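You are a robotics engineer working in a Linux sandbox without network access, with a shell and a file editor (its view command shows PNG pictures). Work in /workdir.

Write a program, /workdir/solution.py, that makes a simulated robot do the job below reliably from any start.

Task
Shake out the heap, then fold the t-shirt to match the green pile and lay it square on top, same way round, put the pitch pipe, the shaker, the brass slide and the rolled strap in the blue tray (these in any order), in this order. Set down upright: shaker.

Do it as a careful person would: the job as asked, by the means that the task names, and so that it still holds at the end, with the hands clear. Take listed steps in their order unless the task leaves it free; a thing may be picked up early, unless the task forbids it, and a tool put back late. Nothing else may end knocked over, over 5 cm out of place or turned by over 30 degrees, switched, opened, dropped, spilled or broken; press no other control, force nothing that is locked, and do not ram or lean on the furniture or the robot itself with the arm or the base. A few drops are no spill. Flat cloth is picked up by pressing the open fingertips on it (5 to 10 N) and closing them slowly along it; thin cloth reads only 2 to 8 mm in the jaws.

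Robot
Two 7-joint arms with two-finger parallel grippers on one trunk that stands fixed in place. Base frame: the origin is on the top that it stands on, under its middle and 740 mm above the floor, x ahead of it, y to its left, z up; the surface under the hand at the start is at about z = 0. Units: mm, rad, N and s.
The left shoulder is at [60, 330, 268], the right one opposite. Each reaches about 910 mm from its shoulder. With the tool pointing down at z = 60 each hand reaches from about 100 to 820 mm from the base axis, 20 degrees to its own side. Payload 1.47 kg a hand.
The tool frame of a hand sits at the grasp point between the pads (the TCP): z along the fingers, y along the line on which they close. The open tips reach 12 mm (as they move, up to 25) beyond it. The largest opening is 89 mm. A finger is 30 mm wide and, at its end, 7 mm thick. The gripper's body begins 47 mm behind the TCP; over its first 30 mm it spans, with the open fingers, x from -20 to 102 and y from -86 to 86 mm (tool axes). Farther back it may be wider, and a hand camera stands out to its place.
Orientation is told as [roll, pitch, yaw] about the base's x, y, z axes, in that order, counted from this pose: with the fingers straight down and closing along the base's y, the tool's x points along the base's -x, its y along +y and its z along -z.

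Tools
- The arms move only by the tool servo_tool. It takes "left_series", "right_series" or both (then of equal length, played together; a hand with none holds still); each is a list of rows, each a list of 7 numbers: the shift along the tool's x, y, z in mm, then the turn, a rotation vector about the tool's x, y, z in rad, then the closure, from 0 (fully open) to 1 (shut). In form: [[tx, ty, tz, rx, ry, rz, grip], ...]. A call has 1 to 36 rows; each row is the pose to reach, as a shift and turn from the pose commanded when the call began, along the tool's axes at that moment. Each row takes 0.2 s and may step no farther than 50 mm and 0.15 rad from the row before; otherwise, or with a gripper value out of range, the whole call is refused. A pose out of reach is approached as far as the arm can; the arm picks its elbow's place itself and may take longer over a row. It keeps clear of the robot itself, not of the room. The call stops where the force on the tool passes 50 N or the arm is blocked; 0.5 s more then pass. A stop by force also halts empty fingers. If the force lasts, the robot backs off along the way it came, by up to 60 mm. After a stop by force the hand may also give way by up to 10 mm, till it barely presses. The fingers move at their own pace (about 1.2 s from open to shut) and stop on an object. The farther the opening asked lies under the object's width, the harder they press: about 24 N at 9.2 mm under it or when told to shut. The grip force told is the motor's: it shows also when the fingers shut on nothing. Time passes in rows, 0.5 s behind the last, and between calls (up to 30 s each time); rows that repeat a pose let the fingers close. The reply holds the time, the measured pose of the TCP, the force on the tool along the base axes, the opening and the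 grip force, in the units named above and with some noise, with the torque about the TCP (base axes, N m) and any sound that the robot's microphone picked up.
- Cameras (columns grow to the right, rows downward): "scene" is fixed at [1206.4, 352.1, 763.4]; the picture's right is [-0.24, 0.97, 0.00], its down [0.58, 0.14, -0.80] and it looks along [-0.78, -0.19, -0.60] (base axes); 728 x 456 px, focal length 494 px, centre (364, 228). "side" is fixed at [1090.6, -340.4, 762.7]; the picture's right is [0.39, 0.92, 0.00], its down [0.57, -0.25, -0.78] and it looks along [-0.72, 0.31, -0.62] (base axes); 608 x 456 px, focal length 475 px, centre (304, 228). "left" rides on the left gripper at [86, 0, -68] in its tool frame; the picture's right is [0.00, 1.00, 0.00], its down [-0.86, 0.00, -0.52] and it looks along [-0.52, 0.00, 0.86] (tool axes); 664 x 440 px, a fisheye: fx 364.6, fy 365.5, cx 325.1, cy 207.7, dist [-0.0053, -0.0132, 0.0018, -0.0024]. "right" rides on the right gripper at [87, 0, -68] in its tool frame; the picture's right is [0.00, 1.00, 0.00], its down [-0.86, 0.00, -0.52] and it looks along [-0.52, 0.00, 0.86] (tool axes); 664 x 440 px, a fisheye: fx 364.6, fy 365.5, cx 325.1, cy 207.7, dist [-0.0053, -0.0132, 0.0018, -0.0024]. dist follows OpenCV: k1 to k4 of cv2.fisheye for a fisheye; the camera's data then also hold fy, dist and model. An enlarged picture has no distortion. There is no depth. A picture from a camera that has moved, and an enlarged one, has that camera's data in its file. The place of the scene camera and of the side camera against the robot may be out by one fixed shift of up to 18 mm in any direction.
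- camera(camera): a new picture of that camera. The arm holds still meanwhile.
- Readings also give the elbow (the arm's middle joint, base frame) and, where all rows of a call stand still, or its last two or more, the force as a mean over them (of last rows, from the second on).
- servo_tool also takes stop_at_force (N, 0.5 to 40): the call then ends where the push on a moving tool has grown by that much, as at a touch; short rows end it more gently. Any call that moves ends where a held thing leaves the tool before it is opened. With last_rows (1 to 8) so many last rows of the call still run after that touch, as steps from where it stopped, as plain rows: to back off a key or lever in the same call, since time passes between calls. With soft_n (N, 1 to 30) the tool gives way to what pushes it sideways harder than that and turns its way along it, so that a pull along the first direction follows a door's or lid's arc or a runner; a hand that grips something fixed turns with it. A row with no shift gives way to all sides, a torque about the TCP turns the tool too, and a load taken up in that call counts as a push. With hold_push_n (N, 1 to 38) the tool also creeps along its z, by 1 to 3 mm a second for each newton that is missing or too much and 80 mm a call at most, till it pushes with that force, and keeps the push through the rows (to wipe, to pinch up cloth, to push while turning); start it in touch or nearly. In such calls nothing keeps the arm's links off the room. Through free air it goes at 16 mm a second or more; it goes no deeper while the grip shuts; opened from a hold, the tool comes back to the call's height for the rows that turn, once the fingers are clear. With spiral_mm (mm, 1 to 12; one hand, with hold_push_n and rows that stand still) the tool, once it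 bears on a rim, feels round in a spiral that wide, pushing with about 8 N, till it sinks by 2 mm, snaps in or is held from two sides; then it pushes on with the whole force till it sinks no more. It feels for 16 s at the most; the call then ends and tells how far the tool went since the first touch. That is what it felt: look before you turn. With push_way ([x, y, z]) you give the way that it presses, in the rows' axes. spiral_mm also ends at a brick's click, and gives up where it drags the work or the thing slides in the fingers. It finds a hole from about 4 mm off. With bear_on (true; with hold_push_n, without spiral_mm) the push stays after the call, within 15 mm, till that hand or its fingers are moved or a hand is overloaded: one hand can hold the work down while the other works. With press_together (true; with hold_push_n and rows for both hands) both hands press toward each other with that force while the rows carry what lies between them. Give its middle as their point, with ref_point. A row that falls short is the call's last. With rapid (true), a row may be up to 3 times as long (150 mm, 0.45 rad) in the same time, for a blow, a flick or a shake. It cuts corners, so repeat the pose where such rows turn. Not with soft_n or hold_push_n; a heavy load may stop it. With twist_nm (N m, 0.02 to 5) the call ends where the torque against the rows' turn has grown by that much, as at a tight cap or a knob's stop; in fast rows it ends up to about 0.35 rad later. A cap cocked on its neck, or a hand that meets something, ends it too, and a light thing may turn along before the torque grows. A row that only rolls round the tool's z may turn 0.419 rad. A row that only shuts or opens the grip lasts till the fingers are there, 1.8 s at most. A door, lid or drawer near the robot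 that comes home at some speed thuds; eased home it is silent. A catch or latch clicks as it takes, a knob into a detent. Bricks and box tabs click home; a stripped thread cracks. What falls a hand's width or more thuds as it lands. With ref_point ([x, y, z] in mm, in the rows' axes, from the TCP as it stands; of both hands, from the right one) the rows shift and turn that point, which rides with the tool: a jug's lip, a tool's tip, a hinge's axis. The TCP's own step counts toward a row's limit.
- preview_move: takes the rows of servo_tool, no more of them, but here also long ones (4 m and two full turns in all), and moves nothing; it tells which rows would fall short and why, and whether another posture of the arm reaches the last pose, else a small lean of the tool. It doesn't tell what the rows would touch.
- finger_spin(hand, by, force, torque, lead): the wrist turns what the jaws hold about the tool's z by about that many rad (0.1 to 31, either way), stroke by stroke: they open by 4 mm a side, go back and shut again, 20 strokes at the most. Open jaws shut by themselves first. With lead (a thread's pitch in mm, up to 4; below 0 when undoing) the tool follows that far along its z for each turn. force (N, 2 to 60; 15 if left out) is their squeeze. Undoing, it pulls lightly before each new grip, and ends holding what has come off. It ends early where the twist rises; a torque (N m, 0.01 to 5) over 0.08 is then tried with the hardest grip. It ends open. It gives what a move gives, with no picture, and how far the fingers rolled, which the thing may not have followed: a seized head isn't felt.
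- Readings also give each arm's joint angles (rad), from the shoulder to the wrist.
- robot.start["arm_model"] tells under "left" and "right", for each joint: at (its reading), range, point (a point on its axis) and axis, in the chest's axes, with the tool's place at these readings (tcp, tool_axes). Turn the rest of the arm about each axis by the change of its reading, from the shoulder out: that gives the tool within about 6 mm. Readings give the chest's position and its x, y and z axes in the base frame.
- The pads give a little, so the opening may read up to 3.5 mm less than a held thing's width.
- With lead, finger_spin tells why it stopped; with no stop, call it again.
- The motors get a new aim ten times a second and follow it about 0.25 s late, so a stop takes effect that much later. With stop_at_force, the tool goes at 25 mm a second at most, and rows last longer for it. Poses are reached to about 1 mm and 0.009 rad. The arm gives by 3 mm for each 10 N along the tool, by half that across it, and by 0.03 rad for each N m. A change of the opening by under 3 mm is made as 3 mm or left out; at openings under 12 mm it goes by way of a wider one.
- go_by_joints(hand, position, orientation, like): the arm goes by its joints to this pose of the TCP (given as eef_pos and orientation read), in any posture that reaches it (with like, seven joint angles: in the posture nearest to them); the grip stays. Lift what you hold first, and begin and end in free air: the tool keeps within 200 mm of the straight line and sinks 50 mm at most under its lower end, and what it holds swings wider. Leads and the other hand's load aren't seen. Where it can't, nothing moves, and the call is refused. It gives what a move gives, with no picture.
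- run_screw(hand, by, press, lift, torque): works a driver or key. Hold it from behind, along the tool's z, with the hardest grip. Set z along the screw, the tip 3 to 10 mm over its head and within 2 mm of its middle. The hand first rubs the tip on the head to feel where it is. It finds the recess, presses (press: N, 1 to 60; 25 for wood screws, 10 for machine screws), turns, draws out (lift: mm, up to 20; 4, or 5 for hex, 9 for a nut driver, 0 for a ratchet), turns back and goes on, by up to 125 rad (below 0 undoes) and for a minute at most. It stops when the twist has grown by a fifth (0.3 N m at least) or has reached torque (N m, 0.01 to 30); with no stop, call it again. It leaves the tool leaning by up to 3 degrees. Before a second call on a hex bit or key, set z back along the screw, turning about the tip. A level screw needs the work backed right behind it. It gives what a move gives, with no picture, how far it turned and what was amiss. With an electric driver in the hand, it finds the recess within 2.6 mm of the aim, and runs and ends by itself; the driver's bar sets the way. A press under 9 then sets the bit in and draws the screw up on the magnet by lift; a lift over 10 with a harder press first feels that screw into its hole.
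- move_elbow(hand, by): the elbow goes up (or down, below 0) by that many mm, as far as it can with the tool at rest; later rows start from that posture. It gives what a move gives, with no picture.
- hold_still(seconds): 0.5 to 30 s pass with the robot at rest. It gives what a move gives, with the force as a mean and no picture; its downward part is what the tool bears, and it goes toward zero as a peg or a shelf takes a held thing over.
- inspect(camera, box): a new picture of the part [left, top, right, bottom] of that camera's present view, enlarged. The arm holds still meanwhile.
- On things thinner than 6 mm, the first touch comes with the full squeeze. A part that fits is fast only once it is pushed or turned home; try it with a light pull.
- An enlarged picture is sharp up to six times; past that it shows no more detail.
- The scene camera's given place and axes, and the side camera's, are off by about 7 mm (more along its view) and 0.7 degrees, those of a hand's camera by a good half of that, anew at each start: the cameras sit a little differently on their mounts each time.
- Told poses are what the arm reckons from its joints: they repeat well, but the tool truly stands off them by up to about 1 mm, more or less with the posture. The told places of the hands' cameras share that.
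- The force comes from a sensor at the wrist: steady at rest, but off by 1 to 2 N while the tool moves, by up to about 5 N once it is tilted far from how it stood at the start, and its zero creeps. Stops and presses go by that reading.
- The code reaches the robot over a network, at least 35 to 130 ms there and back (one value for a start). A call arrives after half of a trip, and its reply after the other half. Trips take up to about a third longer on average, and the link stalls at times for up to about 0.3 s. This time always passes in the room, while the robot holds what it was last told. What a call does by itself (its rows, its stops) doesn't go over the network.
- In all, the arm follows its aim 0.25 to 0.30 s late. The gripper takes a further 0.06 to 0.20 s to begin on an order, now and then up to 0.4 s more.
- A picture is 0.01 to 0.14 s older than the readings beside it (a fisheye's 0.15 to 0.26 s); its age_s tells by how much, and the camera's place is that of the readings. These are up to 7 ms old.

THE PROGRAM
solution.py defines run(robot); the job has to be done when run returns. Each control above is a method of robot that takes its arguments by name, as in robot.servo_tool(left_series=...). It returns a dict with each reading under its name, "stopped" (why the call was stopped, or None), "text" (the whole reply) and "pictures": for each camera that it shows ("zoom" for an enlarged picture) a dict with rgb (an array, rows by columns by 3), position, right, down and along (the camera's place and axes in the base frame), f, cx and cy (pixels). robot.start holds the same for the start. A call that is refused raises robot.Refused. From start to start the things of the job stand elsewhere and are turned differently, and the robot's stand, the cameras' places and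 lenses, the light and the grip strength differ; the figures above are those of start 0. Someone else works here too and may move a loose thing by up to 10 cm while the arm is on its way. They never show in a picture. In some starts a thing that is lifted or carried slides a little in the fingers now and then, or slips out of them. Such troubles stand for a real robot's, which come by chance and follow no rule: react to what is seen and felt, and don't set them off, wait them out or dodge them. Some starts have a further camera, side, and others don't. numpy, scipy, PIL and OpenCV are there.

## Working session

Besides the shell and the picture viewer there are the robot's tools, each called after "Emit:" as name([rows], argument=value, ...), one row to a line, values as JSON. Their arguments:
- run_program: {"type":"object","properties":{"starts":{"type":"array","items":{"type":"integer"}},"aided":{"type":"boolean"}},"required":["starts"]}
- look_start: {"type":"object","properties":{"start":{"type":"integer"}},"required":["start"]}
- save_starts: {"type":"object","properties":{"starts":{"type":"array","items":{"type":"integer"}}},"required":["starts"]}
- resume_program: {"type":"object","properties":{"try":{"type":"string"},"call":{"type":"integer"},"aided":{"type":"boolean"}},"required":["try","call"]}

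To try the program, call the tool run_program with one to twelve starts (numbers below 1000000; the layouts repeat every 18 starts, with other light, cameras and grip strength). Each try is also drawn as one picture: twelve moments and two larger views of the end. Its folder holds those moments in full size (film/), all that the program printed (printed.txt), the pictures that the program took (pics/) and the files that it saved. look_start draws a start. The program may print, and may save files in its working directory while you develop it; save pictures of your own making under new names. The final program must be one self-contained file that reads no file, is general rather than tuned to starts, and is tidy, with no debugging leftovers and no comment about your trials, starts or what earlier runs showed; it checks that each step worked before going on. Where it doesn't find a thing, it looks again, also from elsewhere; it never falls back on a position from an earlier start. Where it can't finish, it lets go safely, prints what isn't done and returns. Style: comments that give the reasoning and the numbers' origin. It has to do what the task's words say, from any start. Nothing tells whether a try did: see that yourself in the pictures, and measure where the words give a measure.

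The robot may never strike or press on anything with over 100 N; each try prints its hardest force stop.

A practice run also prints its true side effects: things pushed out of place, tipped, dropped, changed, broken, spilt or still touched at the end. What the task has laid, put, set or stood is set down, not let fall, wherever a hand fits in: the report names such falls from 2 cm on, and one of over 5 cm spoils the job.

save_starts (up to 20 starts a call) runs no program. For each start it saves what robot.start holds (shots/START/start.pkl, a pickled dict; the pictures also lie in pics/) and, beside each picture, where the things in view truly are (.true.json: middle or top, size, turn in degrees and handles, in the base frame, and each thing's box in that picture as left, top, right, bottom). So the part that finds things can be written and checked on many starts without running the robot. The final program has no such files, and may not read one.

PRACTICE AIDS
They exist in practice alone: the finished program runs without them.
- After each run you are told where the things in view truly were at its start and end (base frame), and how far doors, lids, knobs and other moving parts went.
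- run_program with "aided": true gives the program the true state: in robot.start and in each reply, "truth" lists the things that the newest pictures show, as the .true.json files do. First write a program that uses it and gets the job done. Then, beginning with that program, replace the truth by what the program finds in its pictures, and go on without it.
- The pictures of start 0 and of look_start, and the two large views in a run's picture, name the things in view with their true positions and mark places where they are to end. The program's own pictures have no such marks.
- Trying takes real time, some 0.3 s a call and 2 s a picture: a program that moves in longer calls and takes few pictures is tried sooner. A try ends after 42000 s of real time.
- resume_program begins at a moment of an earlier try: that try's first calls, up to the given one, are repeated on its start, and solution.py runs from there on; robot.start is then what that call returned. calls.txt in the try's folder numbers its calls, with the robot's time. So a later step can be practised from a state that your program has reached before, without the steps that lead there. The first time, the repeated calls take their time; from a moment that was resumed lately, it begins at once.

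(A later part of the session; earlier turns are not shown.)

```bash
cd /workdir; python3 -c "
import json,glob,numpy as np
for i in range(18):
    T={}
    for f in sorted(glob.glob(f'shots/{i}/pics/*.true.json')):
        for t in json.load(open(f))['things']:
            T[(t['name'],tuple(t.get('centre',t.get('top'))))]=t
    print('---',i)
    for k,t in T.items():
        if t['name']=='green t-shirt':
            print('  heap',t['centre'],t['own_corners'],t['neck'],t['top_z'],t['lies_open'])
    print('  ',[(t['name'][:6],t.get('centre',t.get('top')),t.get('yaw',t)) for t in T.values() if t['name']!='green t-shirt'])
"
```

```text
--- 0
  heap [620.0, -365.0, 34.0] [[551.0, -367.0, 2.0], [607.0, -366.0, 1.0], [652.0, -457.0, 1.0], [558.0, -285.0, 5.0]] [712.0, -367.0, 2.0] 120.0 0.21
   [('pitch ', [236.0, 471.0, 9.0], -90.0), ('lesson', [454.0, 429.0, 4.0], -92.0), ('shaker', [219.0, 401.0, 26.0], -100.0), ('brass ', [298.0, 468.0, 25.0], -85.0), ('rolled', [320.0, 366.0, 20.0], -90.0), ('folded', [318.0, -247.0, 39.0], -71.0), ('folded', [316.0, -242.0, 18.0], -74.0), ('shirt ', [314.0, -245.0, 4.0], -73.0)]
--- 1
  heap [577.0, -372.0, 34.0] [[508.0, -367.0, 2.0], [563.0, -372.0, 1.0], [598.0, -468.0, 1.0], [524.0, -286.0, 5.0]] [667.0, -385.0, 2.0] 120.0 0.21
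   [('pitch ', [184.0, 424.0, 9.0], -102.0), ('lesson', [398.0, 416.0, 4.0], -87.0), ('shaker', [175.0, 321.0, 26.0], -107.0), ('brass ', [259.0, 407.0, 25.0], -60.0), ('rolled', [256.0, 332.0, 20.0], -99.0)]
--- 2
  heap [562.0, -426.0, 34.0] [[493.0, -426.0, 2.0], [549.0, -427.0, 1.0], [590.0, -520.0, 1.0], [504.0, -344.0, 5.0]] [654.0, -432.0, 2.0] 120.0 0.21
   [('pitch ', [190.0, 268.0, 9.0], -87.0), ('lesson', [400.0, 269.0, 4.0], -88.0), ('shaker', [174.0, 188.0, 26.0], -91.0), ('brass ', [271.0, 268.0, 25.0], -67.0), ('rolled', [254.0, 175.0, 20.0], -98.0), ('blue t', [400.0, 269.0, 18.0], -88.0), ('napkin', [582.0, 262.0, 18.0], {'name': 'napkin', 'centre': [582.0, 262.0, 18.0], 'corners': [[546.0, 130.0, 1.0], [606.0, 371.0, 1.0], [606.0, 371.0, 1.0], [491.0, 187.0, 5.0]], 'top_z': 58.0, 'own_corners': [[606.0, 371.0, 1.0], [562.0, 289.0, 2.0], [546.0, 130.0, 1.0], [634.0, 239.0, 1.0]], 'lies_open': 0.26, 'box': [490, 225, 593, 274]})]
--- 3
  heap [639.0, -255.0, 34.0] [[570.0, -251.0, 2.0], [625.0, -255.0, 1.0], [662.0, -350.0, 1.0], [584.0, -170.0, 5.0]] [730.0, -265.0, 2.0] 120.0 0.21
   [('pitch ', [240.0, 508.0, 9.0], -89.0), ('lesson', [446.0, 490.0, 4.0], -94.0), ('shaker', [228.0, 420.0, 26.0], -106.0), ('brass ', [314.0, 516.0, 25.0], -103.0), ('rolled', [313.0, 421.0, 20.0], -98.0), ('folded', [363.0, -249.0, 39.0], -85.0), ('folded', [363.0, -243.0, 18.0], -87.0), ('shirt ', [360.0, -246.0, 4.0], -86.0)]
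--- 4
  heap [633.0, -293.0, 34.0] [[564.0, -286.0, 2.0], [620.0, -292.0, 1.0], [652.0, -389.0, 1.0], [581.0, -206.0, 5.0]] [723.0, -306.0, 2.0] 120.0 0.21
   [('pitch ', [228.0, 506.0, 9.0], -77.0), ('lesson', [439.0, 499.0, 4.0], -90.0), ('shaker', [239.0, 416.0, 26.0], -61.0), ('brass ', [305.0, 524.0, 25.0], -86.0), ('rolled', [309.0, 445.0, 20.0], -87.0), ('folded', [335.0, -202.0, 39.0], -110.0), ('folded', [333.0, -196.0, 18.0], -112.0), ('shirt ', [333.0, -198.0, 4.0], -111.0)]
--- 5
  heap [636.0, -382.0, 34.0] [[567.0, -385.0, 2.0], [623.0, -383.0, 1.0], [668.0, -474.0, 1.0], [573.0, -303.0, 5.0]] [728.0, -383.0, 2.0] 120.0 0.21
   [('pitch ', [238.0, 414.0, 9.0], -92.0), ('lesson', [452.0, 422.0, 4.0], -87.0), ('shaker', [238.0, 312.0, 26.0], -81.0), ('brass ', [300.0, 413.0, 25.0], -90.0), ('rolled', [317.0, 319.0, 20.0], -87.0), ('blue t', [452.0, 422.0, 18.0], -87.0), ('napkin', [632.0, 412.0, 18.0], {'name': 'napkin', 'centre': [632.0, 412.0, 18.0], 'corners': [[596.0, 280.0, 1.0], [656.0, 521.0, 1.0], [656.0, 521.0, 1.0], [541.0, 337.0, 5.0]], 'top_z': 58.0, 'own_corners': [[656.0, 521.0, 1.0], [612.0, 439.0, 2.0], [596.0, 280.0, 1.0], [684.0, 389.0, 1.0]], 'lies_open': 0.26, 'box': [469, 192, 555, 236]})]
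--- 6
  heap [625.0, -397.0, 34.0] [[556.0, -387.0, 2.0], [612.0, -396.0, 1.0], [640.0, -494.0, 1.0], [577.0, -308.0, 5.0]] [715.0, -415.0, 2.0] 120.0 0.21
   [('pitch ', [227.0, 416.0, 9.0], -84.0), ('lesson', [455.0, 425.0, 4.0], -92.0), ('shaker', [223.0, 335.0, 26.0], -95.0), ('brass ', [316.0, 393.0, 25.0], -101.0), ('rolled', [313.0, 331.0, 20.0], -83.0), ('blue t', [455.0, 425.0, 18.0], -92.0), ('napkin', [632.0, 412.0, 18.0], {'name': 'napkin', 'centre': [632.0, 412.0, 18.0], 'corners': [[596.0, 280.0, 1.0], [656.0, 521.0, 1.0], [656.0, 521.0, 1.0], [541.0, 337.0, 5.0]], 'top_z': 58.0, 'own_corners': [[656.0, 521.0, 1.0], [612.0, 439.0, 2.0], [596.0, 280.0, 1.0], [684.0, 389.0, 1.0]], 'lies_open': 0.26, 'box': [227, 330, 287, 456]}), ('folded', [315.0, -309.0, 39.0], -78.0), ('folded', [315.0, -300.0, 18.0], -80.0)]
--- 7
  heap [568.0, -67.0, 34.0] [[499.0, -64.0, 2.0], [554.0, -67.0, 1.0], [592.0, -162.0, 1.0], [512.0, 17.0, 5.0]] [659.0, -77.0, 2.0] 120.0 0.21
   [('pitch ', [198.0, 662.0, 9.0], -78.0), ('lesson', [395.0, 679.0, 4.0], -90.0), ('shaker', [172.0, 573.0, 26.0], -104.0), ('brass ', [264.0, 651.0, 25.0], -73.0), ('rolled', [256.0, 580.0, 20.0], -93.0), ('folded', [275.0, -93.0, 39.0], -94.0), ('folded', [273.0, -93.0, 18.0], -96.0), ('shirt ', [272.0, -89.0, 4.0], -95.0)]
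--- 8
  heap [630.0, -328.0, 34.0] [[562.0, -316.0, 2.0], [617.0, -327.0, 1.0], [642.0, -425.0, 1.0], [585.0, -237.0, 5.0]] [719.0, -349.0, 2.0] 120.0 0.21
   [('pitch ', [219.0, 468.0, 9.0], -104.0), ('lesson', [444.0, 458.0, 4.0], -93.0), ('shaker', [222.0, 384.0, 26.0], -97.0), ('brass ', [313.0, 448.0, 25.0], -110.0), ('rolled', [304.0, 378.0, 20.0], -111.0), ('folded', [373.0, -261.0, 39.0], -89.0), ('folded', [371.0, -258.0, 18.0], -92.0), ('shirt ', [370.0, -258.0, 4.0], -91.0)]
--- 9
  heap [640.0, -381.0, 34.0] [[571.0, -383.0, 2.0], [627.0, -382.0, 1.0], [671.0, -474.0, 1.0], [579.0, -301.0, 5.0]] [732.0, -384.0, 2.0] 120.0 0.21
   [('pitch ', [218.0, 320.0, 9.0], -78.0), ('lesson', [455.0, 287.0, 4.0], -90.0), ('shaker', [229.0, 234.0, 26.0], -67.0), ('brass ', [337.0, 302.0, 25.0], -101.0), ('rolled', [330.0, 239.0, 20.0], -92.0), ('blue t', [455.0, 287.0, 18.0], -90.0), ('napkin', [632.0, 312.0, 18.0], {'name': 'napkin', 'centre': [632.0, 312.0, 18.0], 'corners': [[596.0, 180.0, 1.0], [656.0, 421.0, 1.0], [656.0, 421.0, 1.0], [541.0, 237.0, 5.0]], 'top_z': 58.0, 'own_corners': [[656.0, 421.0, 1.0], [612.0, 339.0, 2.0], [596.0, 180.0, 1.0], [684.0, 289.0, 1.0]], 'lies_open': 0.26, 'box': [131, 335, 209, 456]}), ('folded', [315.0, -446.0, 39.0], -110.0), ('folded', [314.0, -439.0, 18.0], -113.0)]
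--- 10
  heap [617.0, -477.0, 34.0] [[548.0, -483.0, 2.0], [604.0, -479.0, 1.0], [653.0, -569.0, 1.0], [551.0, -401.0, 5.0]] [708.0, -475.0, 2.0] 120.0 0.21
   [('pitch ', [241.0, 303.0, 9.0], -80.0), ('lesson', [445.0, 314.0, 4.0], -88.0), ('shaker', [244.0, 231.0, 26.0], -81.0), ('brass ', [309.0, 314.0, 25.0], -85.0), ('rolled', [319.0, 214.0, 20.0], -84.0), ('blue t', [445.0, 314.0, 18.0], -88.0), ('napkin', [632.0, 312.0, 18.0], {'name': 'napkin', 'centre': [632.0, 312.0, 18.0], 'corners': [[596.0, 180.0, 1.0], [656.0, 421.0, 1.0], [656.0, 421.0, 1.0], [541.0, 237.0, 5.0]], 'top_z': 58.0, 'own_corners': [[656.0, 421.0, 1.0], [612.0, 339.0, 2.0], [596.0, 180.0, 1.0], [684.0, 289.0, 1.0]], 'lies_open': 0.26, 'box': [191, 340, 258, 456]}), ('folded', [330.0, -397.0, 39.0], -84.0), ('folded', [330.0, -390.0, 18.0], -87.0), ('shirt ', [327.0, -394.0, 4.0], -85.0)]
--- 11
  heap [634.0, -483.0, 34.0] [[565.0, -480.0, 2.0], [620.0, -483.0, 1.0], [656.0, -579.0, 1.0], [579.0, -398.0, 5.0]] [725.0, -494.0, 2.0] 120.0 0.21
   [('pitch ', [235.0, 297.0, 9.0], -84.0), ('lesson', [450.0, 324.0, 4.0], -94.0), ('shaker', [236.0, 231.0, 26.0], -95.0), ('brass ', [330.0, 327.0, 25.0], -102.0), ('rolled', [302.0, 221.0, 20.0], -75.0), ('blue t', [450.0, 324.0, 18.0], -94.0)]
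--- 12
  heap [631.0, -441.0, 34.0] [[561.0, -439.0, 2.0], [617.0, -441.0, 1.0], [655.0, -536.0, 1.0], [574.0, -357.0, 5.0]] [722.0, -450.0, 2.0] 120.0 0.21
   [('pitch ', [237.0, 366.0, 9.0], -86.0), ('lesson', [448.0, 352.0, 4.0], -89.0), ('shaker', [231.0, 289.0, 26.0], -111.0), ('brass ', [298.0, 380.0, 25.0], -57.0), ('rolled', [306.0, 287.0, 20.0], -67.0), ('blue t', [448.0, 352.0, 18.0], -89.0), ('napkin', [632.0, 362.0, 18.0], {'name': 'napkin', 'centre': [632.0, 362.0, 18.0], 'corners': [[596.0, 230.0, 1.0], [656.0, 471.0, 1.0], [656.0, 471.0, 1.0], [541.0, 287.0, 5.0]], 'top_z': 58.0, 'own_corners': [[656.0, 471.0, 1.0], [612.0, 389.0, 2.0], [596.0, 230.0, 1.0], [684.0, 339.0, 1.0]], 'lies_open': 0.26, 'box': [420, 354, 581, 456]})]
--- 13
  heap [640.0, -394.0, 34.0] [[571.0, -390.0, 2.0], [627.0, -394.0, 1.0], [662.0, -490.0, 1.0], [586.0, -309.0, 5.0]] [731.0, -405.0, 2.0] 120.0 0.21
   [('pitch ', [220.0, 406.0, 9.0], -90.0), ('lesson', [443.0, 391.0, 4.0], -92.0), ('shaker', [246.0, 330.0, 26.0], -80.0), ('brass ', [306.0, 423.0, 25.0], -100.0), ('rolled', [318.0, 341.0, 20.0], -86.0), ('blue t', [443.0, 391.0, 18.0], -92.0), ('napkin', [632.0, 412.0, 18.0], {'name': 'napkin', 'centre': [632.0, 412.0, 18.0], 'corners': [[596.0, 280.0, 1.0], [656.0, 521.0, 1.0], [656.0, 521.0, 1.0], [541.0, 337.0, 5.0]], 'top_z': 58.0, 'own_corners': [[656.0, 521.0, 1.0], [612.0, 439.0, 2.0], [596.0, 280.0, 1.0], [684.0, 389.0, 1.0]], 'lies_open': 0.26, 'box': [419, 297, 514, 340]})]
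--- 14
  heap [630.0, -383.0, 34.0] [[562.0, -393.0, 2.0], [617.0, -385.0, 1.0], [672.0, -471.0, 1.0], [559.0, -311.0, 5.0]] [721.0, -375.0, 2.0] 120.0 0.21
   [('pitch ', [231.0, 393.0, 9.0], -96.0), ('lesson', [447.0, 392.0, 4.0], -97.0), ('shaker', [230.0, 313.0, 26.0], -93.0), ('brass ', [317.0, 404.0, 25.0], -95.0), ('rolled', [300.0, 344.0, 20.0], -89.0), ('blue t', [447.0, 392.0, 18.0], -97.0), ('napkin', [632.0, 412.0, 18.0], {'name': 'napkin', 'centre': [632.0, 412.0, 18.0], 'corners': [[596.0, 280.0, 1.0], [656.0, 521.0, 1.0], [656.0, 521.0, 1.0], [541.0, 337.0, 5.0]], 'top_z': 58.0, 'own_corners': [[656.0, 521.0, 1.0], [612.0, 439.0, 2.0], [596.0, 280.0, 1.0], [684.0, 389.0, 1.0]], 'lies_open': 0.26, 'box': [397, 365, 547, 456]})]
--- 15
  heap [584.0, -168.0, 34.0] [[515.0, -161.0, 2.0], [571.0, -167.0, 1.0], [603.0, -264.0, 1.0], [532.0, -81.0, 5.0]] [674.0, -181.0, 2.0] 120.0 0.21
   [('pitch ', [171.0, 564.0, 9.0], -89.0), ('lesson', [397.0, 525.0, 4.0], -91.0), ('shaker', [190.0, 487.0, 26.0], -88.0), ('brass ', [272.0, 556.0, 25.0], -64.0), ('rolled', [253.0, 487.0, 20.0], -75.0), ('folded', [305.0, -212.0, 39.0], -92.0), ('folded', [303.0, -211.0, 18.0], -95.0), ('shirt ', [302.0, -209.0, 4.0], -94.0)]
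--- 16
  heap [524.0, -496.0, 34.0] [[455.0, -494.0, 2.0], [511.0, -496.0, 1.0], [550.0, -591.0, 1.0], [467.0, -413.0, 5.0]] [616.0, -504.0, 2.0] 120.0 0.21
   [('pitch ', [135.0, 216.0, 9.0], -98.0), ('lesson', [347.0, 190.0, 4.0], -94.0), ('shaker', [149.0, 149.0, 26.0], -82.0), ('brass ', [220.0, 204.0, 25.0], -91.0), ('rolled', [218.0, 113.0, 20.0], -82.0), ('blue t', [347.0, 190.0, 18.0], -94.0), ('napkin', [532.0, 212.0, 18.0], {'name': 'napkin', 'centre': [532.0, 212.0, 18.0], 'corners': [[496.0, 80.0, 1.0], [556.0, 321.0, 1.0], [556.0, 321.0, 1.0], [441.0, 137.0, 5.0]], 'top_z': 58.0, 'own_corners': [[556.0, 321.0, 1.0], [512.0, 239.0, 2.0], [496.0, 80.0, 1.0], [584.0, 189.0, 1.0]], 'lies_open': 0.26, 'box': [441, 250, 532, 294]})]
--- 17
  heap [642.0, -196.0, 34.0] [[572.0, -195.0, 2.0], [628.0, -197.0, 1.0], [668.0, -290.0, 1.0], [584.0, -113.0, 5.0]] [733.0, -203.0, 2.0] 120.0 0.21
   [('pitch ', [242.0, 501.0, 9.0], -71.0), ('lesson', [448.0, 488.0, 4.0], -94.0), ('shaker', [221.0, 414.0, 26.0], -95.0), ('brass ', [323.0, 510.0, 25.0], -85.0), ('rolled', [320.0, 437.0, 20.0], -100.0), ('folded', [345.0, -246.0, 39.0], -81.0), ('folded', [345.0, -237.0, 18.0], -83.0), ('shirt ', [342.0, -244.0, 4.0], -82.0)]
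```

```bash
mkdir -p /workdir/dev && cd /workdir && cat > dev/base.py <<'EOF'
import time, pickle
import numpy as np
import cv2
from scipy.spatial.transform import Rotation

DOWN = np.diag([-1.0, 1.0, -1.0])
HANDS = ("left", "right")
SHOULDER = {"left": np.array([60.0, 330.0]), "right": np.array([60.0, -330.0])}

def tool_axes(rpy):
    return Rotation.from_euler("xyz", rpy).as_matrix() @ DOWN

def wrap(a):
    return (a + np.pi) % (2 * np.pi) - np.pi

class Bot:
    def __init__(self, robot):
        self.robot = robot
        self.last = robot.start
        self.aim = {}
        for h in HANDS:
            self.aim[h] = np.r_[self.last[h + "_eef_pos"], self.last[h + "_orientation"], np.clip(1 - self.last[h + "_width"] / 89, 0, 1)]
            if self.aim[h][6] > 0.85: self.aim[h][6] = 1
            self.aim[h][5] = self.unwound(h)

    def unwound(self, h):
        q = self.last[h + "_joint angles"]
        sign = 1 if h == "right" else -1
        guess = sign * (q[0] + q[2] - q[4] - q[6]) - np.pi
        yaw = self.last[h + "_orientation"][2]
        return guess + wrap(yaw - guess)

    def legal(self, h, xy, yaw):
        d = np.asarray(xy[:2]) - SHOULDER[h]
        mid = np.arctan2(d[1], d[0]) - np.pi
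        return mid + wrap(yaw - mid)

    def pos(self, h): return np.array(self.last[h + "_eef_pos"])
    def width(self, h): return self.last[h + "_width"]
    def force(self, h): return np.array(self.last[h + "_force"])

    def play(self, paths, **opts):
        n = len(next(iter(paths.values())))
        for k in range(0, n, 36):
            args = {}
            for h, path in paths.items():
                a = self.aim[h]
                R = tool_axes(a[3:6])
                rows = []
                for p in path[k:k + 36]:
                    rows.append([*(R.T @ (p[:3] - a[:3])), *Rotation.from_matrix(R.T @ tool_axes(p[3:6])).as_rotvec(), float(np.clip(p[6], 0, 1))])
                args[h + "_series"] = [[float(v) for v in r] for r in rows]
            self.last = self.robot.servo_tool(**args, **opts)
            for h, path in paths.items():
                self.aim[h] = np.array(path[k:k + 36][-1], float)
                err = np.linalg.norm(self.pos(h) - self.aim[h][:3])
                if self.last["stopped"] or "hold_push_n" in opts or err > 6:
                    if err > 6 and not opts: print("short", h, err, self.aim[h].round(2), self.last["text"])
                    self.sync(h)
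            if self.last["stopped"]:
                break
        return self.last

    def sync(self, h):
        a = self.aim[h]
        a[:3] = self.pos(h)
        o = np.array(self.last[h + "_orientation"])
        if abs(o[1]) < 1.3:
            a[3:6] += wrap(o - a[3:6])

    def pose(self, h, p=None, yaw=None, pitch=None, roll=None, grip=None, z=None, by=None):
        a = self.aim[h].copy()
        if p is not None: a[:len(p)] = p
        if z is not None: a[2] = z
        if by is not None: a[:3] += by
        if roll is not None: a[3] = roll
        if pitch is not None: a[4] = pitch
        if yaw is not None: a[5] = self.legal(h, a, yaw)
        if grip is not None: a[6] = grip
        return a

    def go(self, goals, step=45.0, turn=0.14, rows=1, **opts):
        goals = {h: np.atleast_2d(g) for h, g in goals.items()}
        paths = {h: [] for h in goals}
        at = {h: self.aim[h].copy() for h in goals}
        for i in range(len(next(iter(goals.values())))):
            n = rows
            for h, g in goals.items():
                d = g[i] - at[h]
                n = max(n, int(np.ceil(np.linalg.norm(d[:3]) / step)), int(np.ceil(np.linalg.norm([abs(d[3]) + abs(d[5]) if abs(d[3]) > 1e-2 else d[5], d[4]]) / turn)))
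            for h, g in goals.items():
                paths[h] += [at[h] + (g[i] - at[h]) * (k + 1) / n for k in range(n)]
                at[h] = g[i]
        return self.play(paths, **opts)

    def move(self, h, step=45.0, rows=1, opts={}, **kw):
        return self.go({h: self.pose(h, **kw)}, step=step, rows=rows, **opts)

    def cam(self, c):
        r = self.robot.camera(camera=c)
        return r["pictures"][c]

    def zoom(self, c, box):
        r = self.robot.inspect(camera=c, box=[int(v) for v in box])
        return r["pictures"]["zoom"]

def project(pic, pts):
    d = np.asarray(pts, float) - pic["position"]
    x, y, z = d @ pic["right"], d @ pic["down"], d @ pic["along"]
    if pic.get("model") == "fisheye":
        r = np.hypot(x, y) + 1e-9
        t = np.arctan2(r, z)
        k = pic["dist"]
        s = t * (1 + k[0] * t**2 + k[1] * t**4 + k[2] * t**6 + k[3] * t**8) / r
    else:
        s = 1 / np.maximum(z, 1e-6)
    return np.stack([pic["cx"] + pic["f"] * x * s, pic["cy"] + pic.get("fy", pic["f"]) * y * s], -1)

def rays(pic, uv):
    uv = np.asarray(uv, float)
    x = (uv[..., 0] - pic["cx"]) / pic["f"]
    y = (uv[..., 1] - pic["cy"]) / pic.get("fy", pic["f"])
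    z = np.ones_like(x)
    if pic.get("model") == "fisheye":
        r = np.hypot(x, y) + 1e-9
        t, k = r.copy(), pic["dist"]
        for _ in range(6):
            t = r / (1 + k[0] * t**2 + k[1] * t**4 + k[2] * t**6 + k[3] * t**8)
        x, y, z = x * np.sin(t) / r, y * np.sin(t) / r, np.cos(t)
    d = x[..., None] * pic["right"] + y[..., None] * pic["down"] + z[..., None] * pic["along"]
    return d / np.linalg.norm(d, axis=-1, keepdims=True)

def on_level(pic, uv, z=0.0):
    d = rays(pic, uv)
    return pic["position"] + d * ((z - pic["position"][2]) / d[..., 2])[..., None]

def thing(reply, name):
    for t in reply.get("truth", []) if isinstance(reply.get("truth"), list) else reply.get("truth", {}).get("things", []):
        if t["name"] == name: return t
EOF
cat > dev/e1.py <<'EOF'
def run(robot):
    b = Bot(robot)
    print(robot.start.keys(), robot.start.get('truth'))
    print(b.aim)
    heap = thing(robot.start, 'green t-shirt')['centre']
    t0=time.time()
    r = b.move('right', p=[heap[0]-30, heap[1], 300], yaw=np.pi, pitch=0)
    print(time.time()-t0, r['text'], list(r['pictures']))
    b.cam('right')
    z = b.zoom('right', [150, 0, 514, 300]); print({k:(v if k!='rgb' else v.shape) for k,v in z.items()})
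    r = b.move('right', p=[heap[0]-100, heap[1]+50, 300], yaw=-np.pi/2)
    b.cam('right')
    r = b.move('right', p=[318, -247, 330], yaw=np.pi, pitch=0)
    b.cam('right')
    z = b.zoom('right', [150, 0, 514, 300])
    print(r['text'])
    z = b.zoom('scene', [20, 220, 200, 360])
    z = b.zoom('scene', [140, 170, 290, 280])
    z = b.zoom('side', [110, 210, 300, 360])
    z = b.zoom('side', [80, 340, 250, 456])
    print(time.time()-t0)
EOF
cat dev/base.py dev/e1.py > solution.py
```

```text
(no output)
```

Emit:
run_program(starts=[0], aided=true)

```text
start 0: the program ran to its end; ended at 12 s after 12 calls; force stops 0; side effects: none; picture: runs/002_start0/film.png
truly, at the start (base frame, mm): green t-shirt middle [620.0, -365.0, 34.0], its own corners (two of the hem, then the upper outer ends) [[551.0, -367.0, 2.0], [607.0, -366.0, 1.0], [652.0, -457.0, 1.0], [558.0, -285.0, 5.0]], the middle of its top edge [712.0, -367.0, 2.0], 21% lying open; pitch pipe middle [236.0, 471.0, 9.0], turned -90.0 degrees; lesson box top [454.0, 429.0, 4.0], turned -92.0 degrees; shaker middle [219.0, 401.0, 26.0], turned -100.0 degrees; brass slide middle [298.0, 468.0, 25.0], turned -85.0 degrees; rolled strap middle [320.0, 366.0, 20.0], turned -90.0 degrees; folded green t-shirt middle [318.0, -247.0, 39.0], turned -71.0 degrees; folded green t-shirt middle [316.0, -242.0, 18.0], turned -74.0 degrees; shirt board middle [314.0, -245.0, 4.0], turned -73.0 degrees
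truly, at the end (base frame, mm): green t-shirt middle [620.0, -365.0, 34.0], its own corners (two of the hem, then the upper outer ends) [[551.0, -367.0, 2.0], [607.0, -366.0, 1.0], [652.0, -457.0, 1.0], [558.0, -285.0, 5.0]], the middle of its top edge [712.0, -367.0, 2.0], 21% lying open; pitch pipe middle [236.0, 471.0, 9.0], turned -90.0 degrees; lesson box top [454.0, 429.0, 4.0], turned -92.0 degrees; shaker middle [219.0, 401.0, 26.0], turned -100.0 degrees; brass slide middle [298.0, 468.0, 25.0], turned -85.0 degrees; rolled strap middle [320.0, 366.0, 20.0], turned -90.0 degrees; folded green t-shirt middle [318.0, -247.0, 39.0], turned -71.0 degrees; folded green t-shirt middle [316.0, -242.0, 18.0], turned -74.0 degrees; shirt board middle [314.0, -245.0, 4.0], turned -73.0 degrees
d green t-shirt', 'centre': [318.0, -247.0, 39.0], 'size': [189.0, 229.0, 21.0], 'yaw': -71.0, 'tilt': 0, 'foot_top_z': [29.0, 50.0]}, {'name': 'folded green t-shirt', 'centre': [316.0, -242.0, 18.0], 'size': [189.0, 229.0, 21.0], 'yaw': -74.0, 'tilt': 0, 'foot_top_z': [6.0, 30.0]}, {'name': 'shirt board', 'centre': [314.0, -245.0, 4.0], 'size': [220.0, 260.0, 8.0], 'yaw': -73.0, 'tilt': 0, 'foot_top_z': [0.0, 8.0]}]
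{'left': array([6.83000000e+01, 7.30200000e+02, 3.44800000e+02, 0.00000000e+00,
       0.00000000e+00, 0.00000000e+00, 1.12359551e-03]), 'right': array([ 4.93100000e+02,  2.41000000e+01,  2.86100000e+02,  2.00000000e-03,
        0.00000000e+00, -2.00000000e-03,  1.12359551e-03])}
26.924437284469604 t: 5.2
left_eef_pos: [68.0, 730.2, 344.8]
left_orientation: [0.0, 0.0, 0.0]
left_force: [-0.1, 0.1, -0.2]
left_ft_torque: [-0.01, -0.02, 0.0]
left_width: 88.9
left_gripper_force: 0.1
left_joint angles: [-1.517, -0.264, -0.03, 1.979, -0.007, 1.426, 1.599]
left_elbow: [57.1, 304.0, 565.2]
right_eef_pos: [590.2, -364.5, 300.3]
right_orientation: [-0.002, 0.002, -3.14]
right_force: [0.0, 0.3, -0.1]
right_ft_torque: [-0.04, 0.01, 0.0]
right_width: 88.9
right_gripper_force: 0.1
right_joint angles: [0.12, 0.182, -0.208, 1.614, 0.04, 1.347, -0.094]
right_elbow: [164.0, -328.0, 547.0]
right joints allow a turn about the tool's z of: [3.142, -2.967]
chest position: [-0.1, -0.1, 268.0]
chest axes: [[1.0, 0.0, 0.0], [0.0, 1.0, 0.0], [0.0, 0.0, 1.0]] []
{'position': array([ 677. , -364.3,  369.5]), 'right': array([ 0.0041, -1.    , -0.0014]), 'down': array([-0.8565, -0.0043,  0.5161]), 'along': array([-5.161e-01, -8.000e-04, -8.565e-01]), 'f': 526.8, 'cx': 316.2, 'cy': 447.1, 'age_s': 0.206, 'rgb': (664, 664, 3)}
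t: 11.5
left_eef_pos: [68.0, 730.2, 344.8]
left_orientation: [0.0, 0.0, 0.0]
left_force: [0.1, 0.0, 0.0]
left_ft_torque: [-0.01, 0.0, 0.0]
left_width: 88.9
left_gripper_force: 0.0
left_joint angles: [-1.515, -0.264, -0.03, 1.979, -0.007, 1.426, 1.599]
left_elbow: [57.1, 304.0, 565.2]
right_eef_pos: [317.4, -247.1, 330.0]
right_orientation: [0.005, 0.005, -3.138]
right_force: [0.3, 0.4, 0.0]
right_ft_torque: [-0.06, 0.03, 0.01]
right_width: 88.9
right_gripper_force: 0.0
right_joint angles: [0.033, -0.737, 0.188, 2.358, 0.12, 1.508, 0.164]
right_elbow: [-98.9, -325.8, 520.1]
right joints allow a turn about the tool's z of: [4.363, -5.061]
chest position: [-0.1, -0.1, 268.0]
chest axes: [[1.0, 0.0, 0.0], [0.0, 1.0, 0.0], [0.0, 0.0, 1.0]]
77.78939461708069
```

```bash
cd /workdir; ls -R runs/002_start0; cat runs/002_start0/calls.txt; cat > dev/mont.py <<'EOF'
import sys,cv2,numpy as np
# usage: mont.py out cols width files...
out,cols,w=sys.argv[1],int(sys.argv[2]),int(sys.argv[3])
ims=[]
for f in sys.argv[4:]:
    im=cv2.imread(f); im=cv2.resize(im,(w,int(im.shape[0]*w/im.shape[1])),interpolation=cv2.INTER_AREA)
    cv2.putText(im,f.split('/')[-1][:-4],(3,14),0,0.5,(0,255,255),1); ims.append(im)
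rows=[]
for i in range(0,len(ims),cols):
    r=ims[i:i+cols]; h=max(x.shape[0] for x in r)
    r=[cv2.copyMakeBorder(x,0,h-x.shape[0],0,0,0) for x in r]+[np.zeros((h,w,3),np.uint8)]*(cols-len(r))
    rows.append(np.hstack(r))
cv2.imwrite(out,np.vstack(rows))
EOF
python3 dev/mont.py viz/a.png 3 600 runs/002_start0/pics/0[0-1][1-9]_*.png runs/002_start0/pics/010*.png
```

```text
runs/002_start0:
calls.txt
film
film.png
pics
printed.txt
solution.py

runs/002_start0/film:
00_0s.png
01_0s.png
02_5s.png
03_5s.png
04_5s.png
05_5s.png
06_11s.png
07_11s.png
08_11s.png
09_11s.png
10_12s.png
11_12s.png

runs/002_start0/pics:
000_left.json
000_left.png
000_right.json
000_right.png
000_scene.json
000_scene.png
000_side.json
000_side.png
003_right.json
003_right.png
004_zoom.json
004_zoom.png
006_right.json
006_right.png
009_right.json
009_right.png
010_zoom.json
010_zoom.png
011_zoom.json
011_zoom.png
012_zoom.json
012_zoom.png
013_zoom.json
013_zoom.png
014_zoom.json
014_zoom.png
1 5.2 s servo_tool
2 5.3 s camera
3 5.4 s inspect
4 8.4 s servo_tool
5 8.5 s camera
6 11.5 s servo_tool
7 11.5 s camera
8 11.6 s inspect
9 11.7 s inspect
10 11.8 s inspect
11 11.8 s inspect
12 11.9 s inspect
```

View /workdir/viz/a.png

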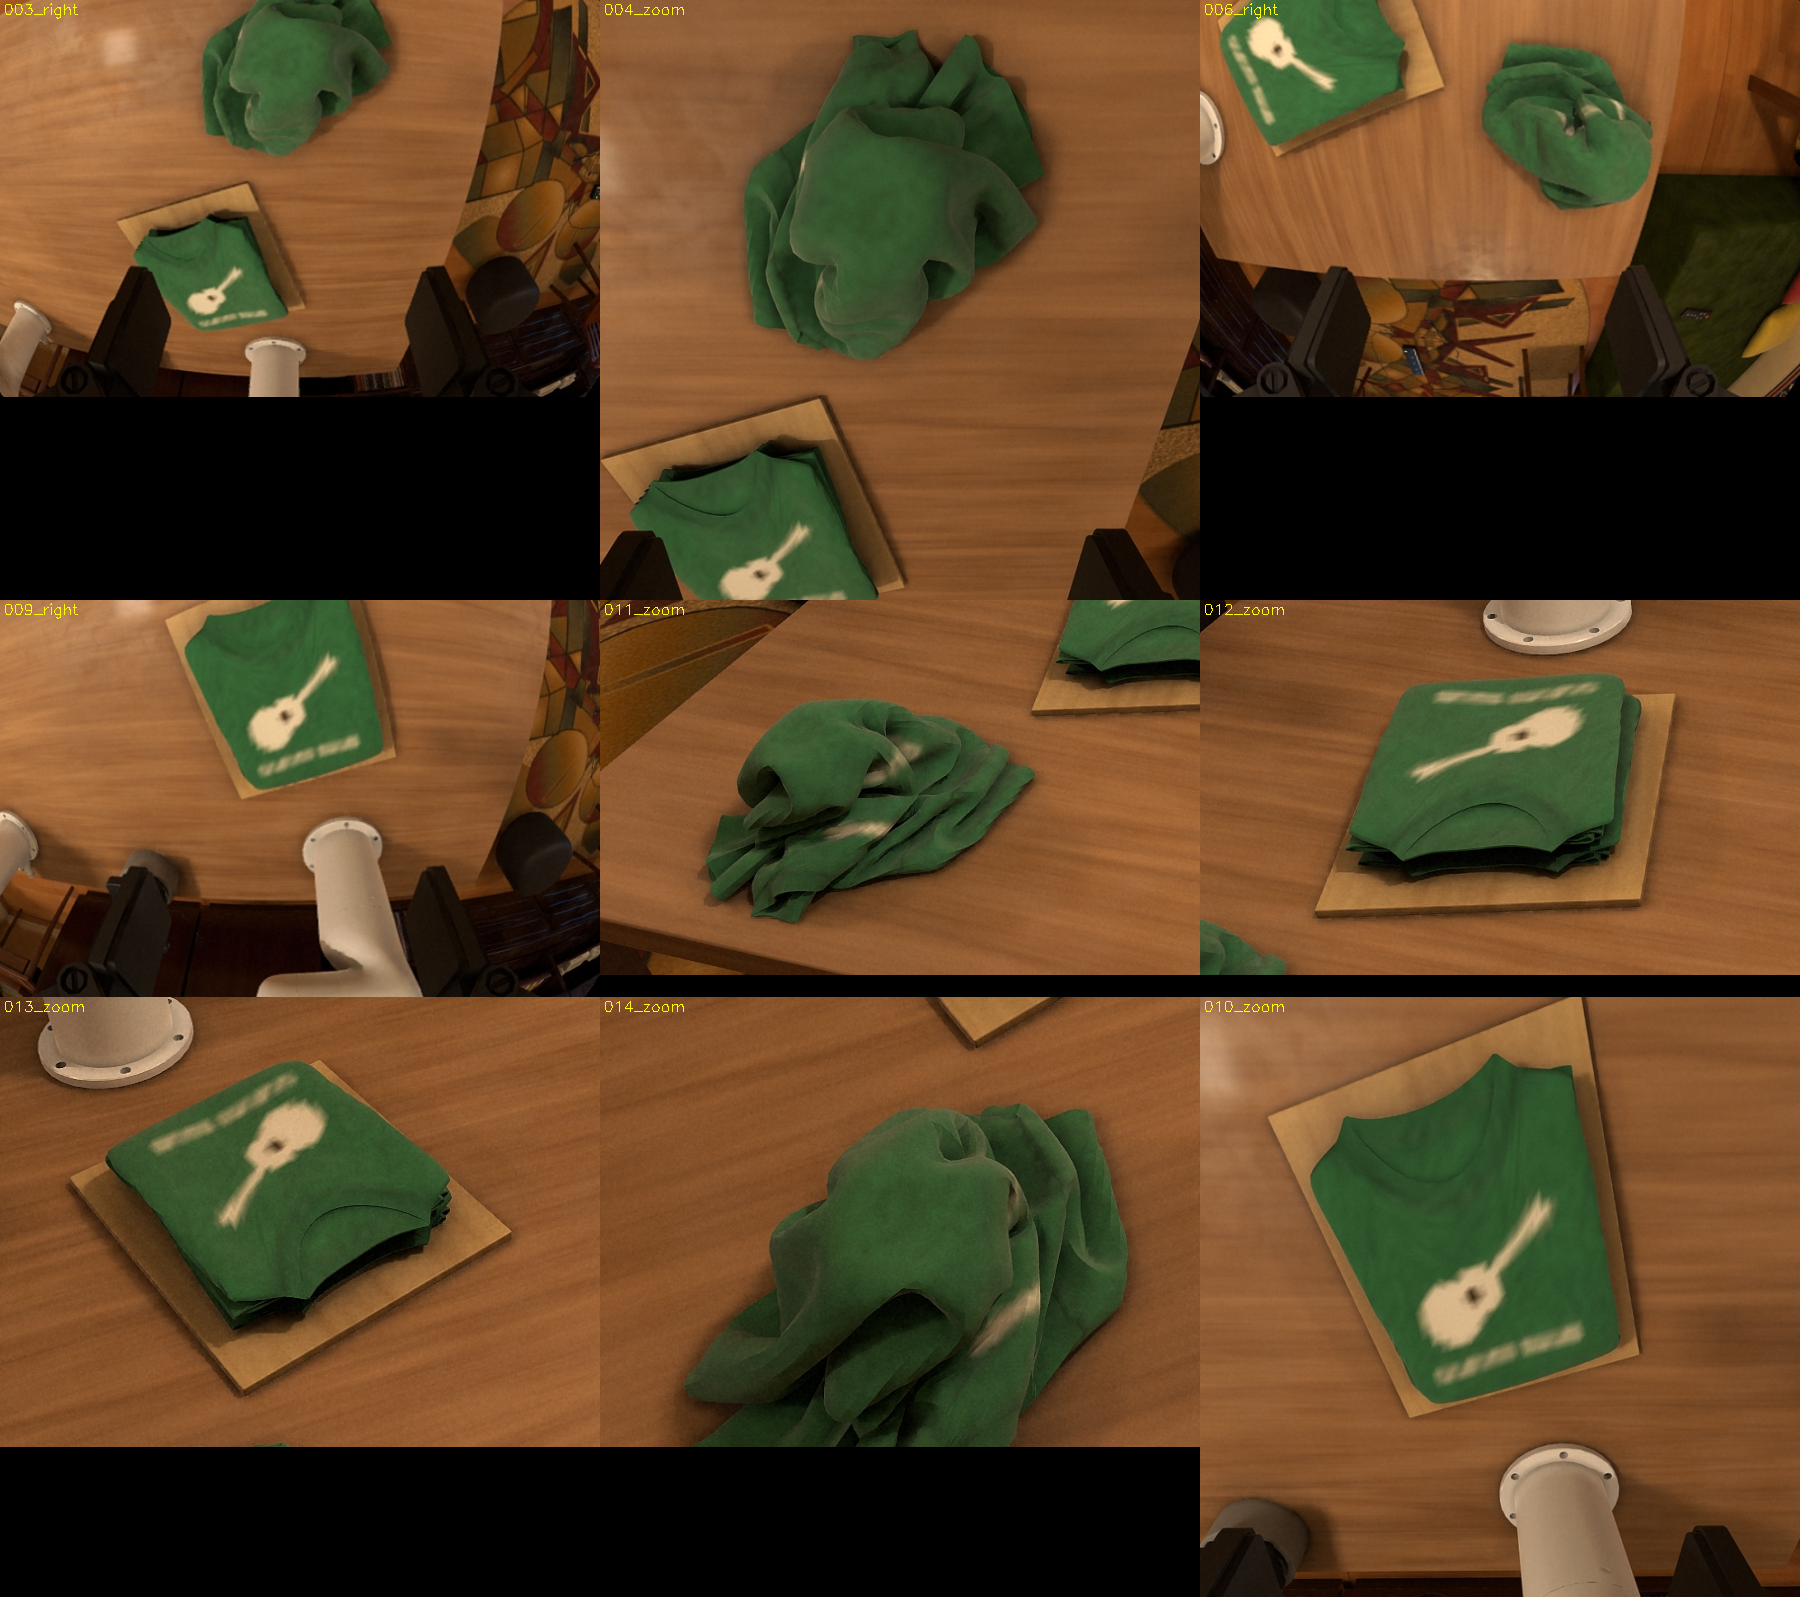

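```bash
cd /workdir && cat > dev/e2.py <<'EOF'
def tr(b, cam='scene'):
    r = b.robot.camera(camera=cam)
    t = thing(r, 'green t-shirt')
    print('  T', round(r['t'],1), t and (t['own_corners'], t['neck'], t['top_z'], t['lies_open']), 'w', r['left_width'], r['right_width'], 'F', r['right_force'], 'wall', round(time.time()-T0))
T0=time.time()
def run(robot):
    b = Bot(robot)
    t = thing(robot.start, 'green t-shirt')
    heap = t['centre']
    A = robot.start['right_eef_pos'][0] > 480
    if A:
        b.move('right', p=[heap[0], heap[1], 160], yaw=np.pi)
        b.move('right', z=70)
        b.move('right', grip=1)
        tr(b)
    else:
        n = t['neck']
        b.move('right', p=[n[0]-20, n[1], 160], yaw=np.pi, grip=0.4)
        b.move('right', z=45)
        r = b.move('right', rows=6, opts=dict(hold_push_n=7)); print(r['text'])
        tr(b,'right')
        r = b.move('right', grip=1, rows=8, opts=dict(hold_push_n=7)); print(r['text'])
        tr(b,'right')
    b.move('right', z=300)
    tr(b)
    b.move('right', p=[480, -50, 560])
    tr(b); tr(b,'side'); tr(b,'right')
    print(b.last['text'])
    # shake
    a = b.aim['right']
    path = []
    for k in range(3):
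        path += [a + [0,0,-100,0,0,0,0], a.copy()]
    path += [a, a]
    r = b.play({'right': path}, rapid=True); print(r['text'])
    tr(b); tr(b,'side')
EOF
cat dev/base.py dev/e2.py > solution.py
```

```text
(no output)
```

Emit:
run_program(starts=[0,5], aided=true)

```text
start 0: the program crashed; ended at 9 s after 4 calls; force stops 0; side effects: club shirt is still touched; picture: runs/003_start0/film.png
truly, at the start (base frame, mm): green t-shirt middle [620.0, -365.0, 34.0], its own corners (two of the hem, then the upper outer ends) [[551.0, -367.0, 2.0], [607.0, -366.0, 1.0], [652.0, -457.0, 1.0], [558.0, -285.0, 5.0]], the middle of its top edge [712.0, -367.0, 2.0], 21% lying open; pitch pipe middle [236.0, 471.0, 9.0], turned -90.0 degrees; lesson box top [454.0, 429.0, 4.0], turned -92.0 degrees; shaker middle [219.0, 401.0, 26.0], turned -100.0 degrees; brass slide middle [298.0, 468.0, 25.0], turned -85.0 degrees; rolled strap middle [320.0, 366.0, 20.0], turned -90.0 degrees; folded green t-shirt middle [318.0, -247.0, 39.0], turned -71.0 degrees; folded green t-shirt middle [316.0, -242.0, 18.0], turned -74.0 degrees; shirt board middle [314.0, -245.0, 4.0], turned -73.0 degrees
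truly, at the end (base frame, mm): green t-shirt middle [620.0, -359.0, 28.0], its own corners (two of the hem, then the upper outer ends) [[551.0, -367.0, 2.0], [600.0, -366.0, 1.0], [652.0, -455.0, 1.0], [558.0, -285.0, 5.0]], the middle of its top edge [713.0, -367.0, 2.0], 20% lying open; pitch pipe middle [236.0, 471.0, 9.0], turned -90.0 degrees; lesson box top [454.0, 429.0, 4.0], turned -92.0 degrees; shaker middle [219.0, 401.0, 26.0], turned -100.0 degrees; brass slide middle [298.0, 468.0, 25.0], turned -85.0 degrees; rolled strap middle [320.0, 366.0, 20.0], turned -90.0 degrees; folded green t-shirt middle [318.0, -247.0, 39.0], turned -71.0 degrees; shirt board middle [314.0, -245.0, 4.0], turned -73.0 degrees; folded green t-shirt middle [316.0, -242.0, 18.0], turned -74.0 degrees; mailer leaflet middle [460.0, -270.0, -182.0], turned 0.0 degrees; tea tray leaflet middle [460.0, -467.0, -182.0], turned 0.0 degrees; tape echo leaflet middle [460.0, -73.0, -182.0], turned 0.0 degrees
Traceback (most recent call last):
  File "solution.py", line 154, in run
    tr(b)
    ~~^^^
  File "solution.py", line 143, in tr
    print('  T', round(r['t'],1), t and (t['own_corners'], t['neck'], t['top_z'], t['lies_open']), 'w', r['left_width'], r['right_width'], 'F', r['right_force'], 'wall', round(time.time()-T0))
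                       ~^^^^^
KeyError: 't'

start 5: the program crashed; ended at 8 s after 4 calls; force stops 0; side effects: club shirt is still touched; picture: runs/003_start5/film.png
truly, at the start (base frame, mm): green t-shirt middle [636.0, -382.0, 34.0], its own corners (two of the hem, then the upper outer ends) [[567.0, -385.0, 2.0], [623.0, -383.0, 1.0], [668.0, -474.0, 1.0], [573.0, -303.0, 5.0]], the middle of its top edge [728.0, -383.0, 2.0], 21% lying open; pitch pipe middle [238.0, 414.0, 9.0], turned -92.0 degrees; lesson box top [452.0, 422.0, 4.0], turned -87.0 degrees; shaker middle [238.0, 312.0, 26.0], turned -81.0 degrees; brass slide middle [300.0, 413.0, 25.0], turned -90.0 degrees; rolled strap middle [317.0, 319.0, 20.0], turned -87.0 degrees; blue tray middle [452.0, 422.0, 18.0], turned -87.0 degrees; napkin middle [632.0, 412.0, 18.0], its own corners [[656.0, 521.0, 1.0], [612.0, 439.0, 2.0], [596.0, 280.0, 1.0], [684.0, 389.0, 1.0]], 26% lying open
truly, at the end (base frame, mm): green t-shirt middle [640.0, -381.0, 27.0], its own corners (two of the hem, then the upper outer ends) [[567.0, -385.0, 2.0], [623.0, -383.0, 1.0], [668.0, -475.0, 1.0], [573.0, -303.0, 5.0]], the middle of its top edge [732.0, -387.0, 2.0], 21% lying open; pitch pipe middle [238.0, 414.0, 9.0], turned -92.0 degrees; lesson box top [452.0, 422.0, 4.0], turned -87.0 degrees; shaker middle [238.0, 312.0, 26.0], turned -81.0 degrees; brass slide middle [300.0, 413.0, 25.0], turned -90.0 degrees; rolled strap middle [317.0, 319.0, 20.0], turned -87.0 degrees; blue tray middle [452.0, 422.0, 18.0], turned -87.0 degrees; napkin middle [632.0, 412.0, 18.0], its own corners [[656.0, 521.0, 1.0], [612.0, 439.0, 2.0], [596.0, 280.0, 1.0], [684.0, 389.0,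 1.0]], 26% lying open; folded green t-shirt middle [351.0, -368.0, 39.0], turned -104.0 degrees; shirt board middle [349.0, -364.0, 4.0], turned -105.0 degrees; folded green t-shirt middle [349.0, -366.0, 18.0], turned -107.0 degrees; mailer leaflet middle [460.0, -320.0, -182.0], turned 0.0 degrees; tea tray leaflet middle [460.0, -517.0, -182.0], turned 0.0 degrees; tape echo leaflet middle [460.0, -123.0, -182.0], turned 0.0 degrees
t: 8.3
left_eef_pos: [410.9, 429.2, 297.4]
left_orientation: [-0.002, 0.002, -0.002]
left_force: [0.0, 0.0, 0.0]
left_mean force: [-0.04, 0.01, 0.02]
left_ft_torque: [0.0, 0.0, 0.0]
left_width: 88.8
left_gripper_force: 0.0
left_joint angles: [-0.531, -0.396, 0.213, 2.222, 0.086, 1.311, 2.784]
left_elbow: [9.1, 287.0, 558.1]
right_eef_pos: [709.1, -382.1, 28.4]
right_orientation: [-0.003, 0.004, -3.138]
right_force: [-0.8, 0.1, 4.9]
right_mean force: [0.13, 0.03, 1.49]
right_ft_torque: [0.01, 0.02, 0.01]
right_width: 54.0
right_gripper_force: 0.9
right_joint angles: [0.19, 0.897, -0.387, 1.358, 0.375, 0.955, -0.286]
right_elbow: [318.1, -299.8, 413.0]
right joints allow a turn about the tool's z of: [3.665, -3.316]
chest position: [0.1, 0.1, 268.0]
chest axes: [[1.0, 0.0, 0.0001], [0.0, 1.0, -0.0001], [-0.0001, 0.0001, 1.0]]
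Traceback (most recent call last):
  File "solution.py", line 160, in run
    tr(b,'right')
    ~~^^^^^^^^^^^
  File "solution.py", line 143, in tr
    print('  T', round(r['t'],1), t and (t['own_corners'], t['neck'], t['top_z'], t['lies_open']), 'w', r['left_width'], r['right_width'], 'F', r['right_force'], 'wall', round(time.time()-T0))
                       ~^^^^^
KeyError: 't'
```

```bash
cd /workdir; ls runs; grep -h -E "  T|push|short" runs/00[34]*/printed.txt
```

```text
002_start0
003_start0
003_start5
    print('  T', round(r['t'],1), t and (t['own_corners'], t['neck'], t['top_z'], t['lies_open']), 'w', r['left_width'], r['right_width'], 'F', r['right_force'], 'wall', round(time.time()-T0))
    print('  T', round(r['t'],1), t and (t['own_corners'], t['neck'], t['top_z'], t['lies_open']), 'w', r['left_width'], r['right_width'], 'F', r['right_force'], 'wall', round(time.time()-T0))
```

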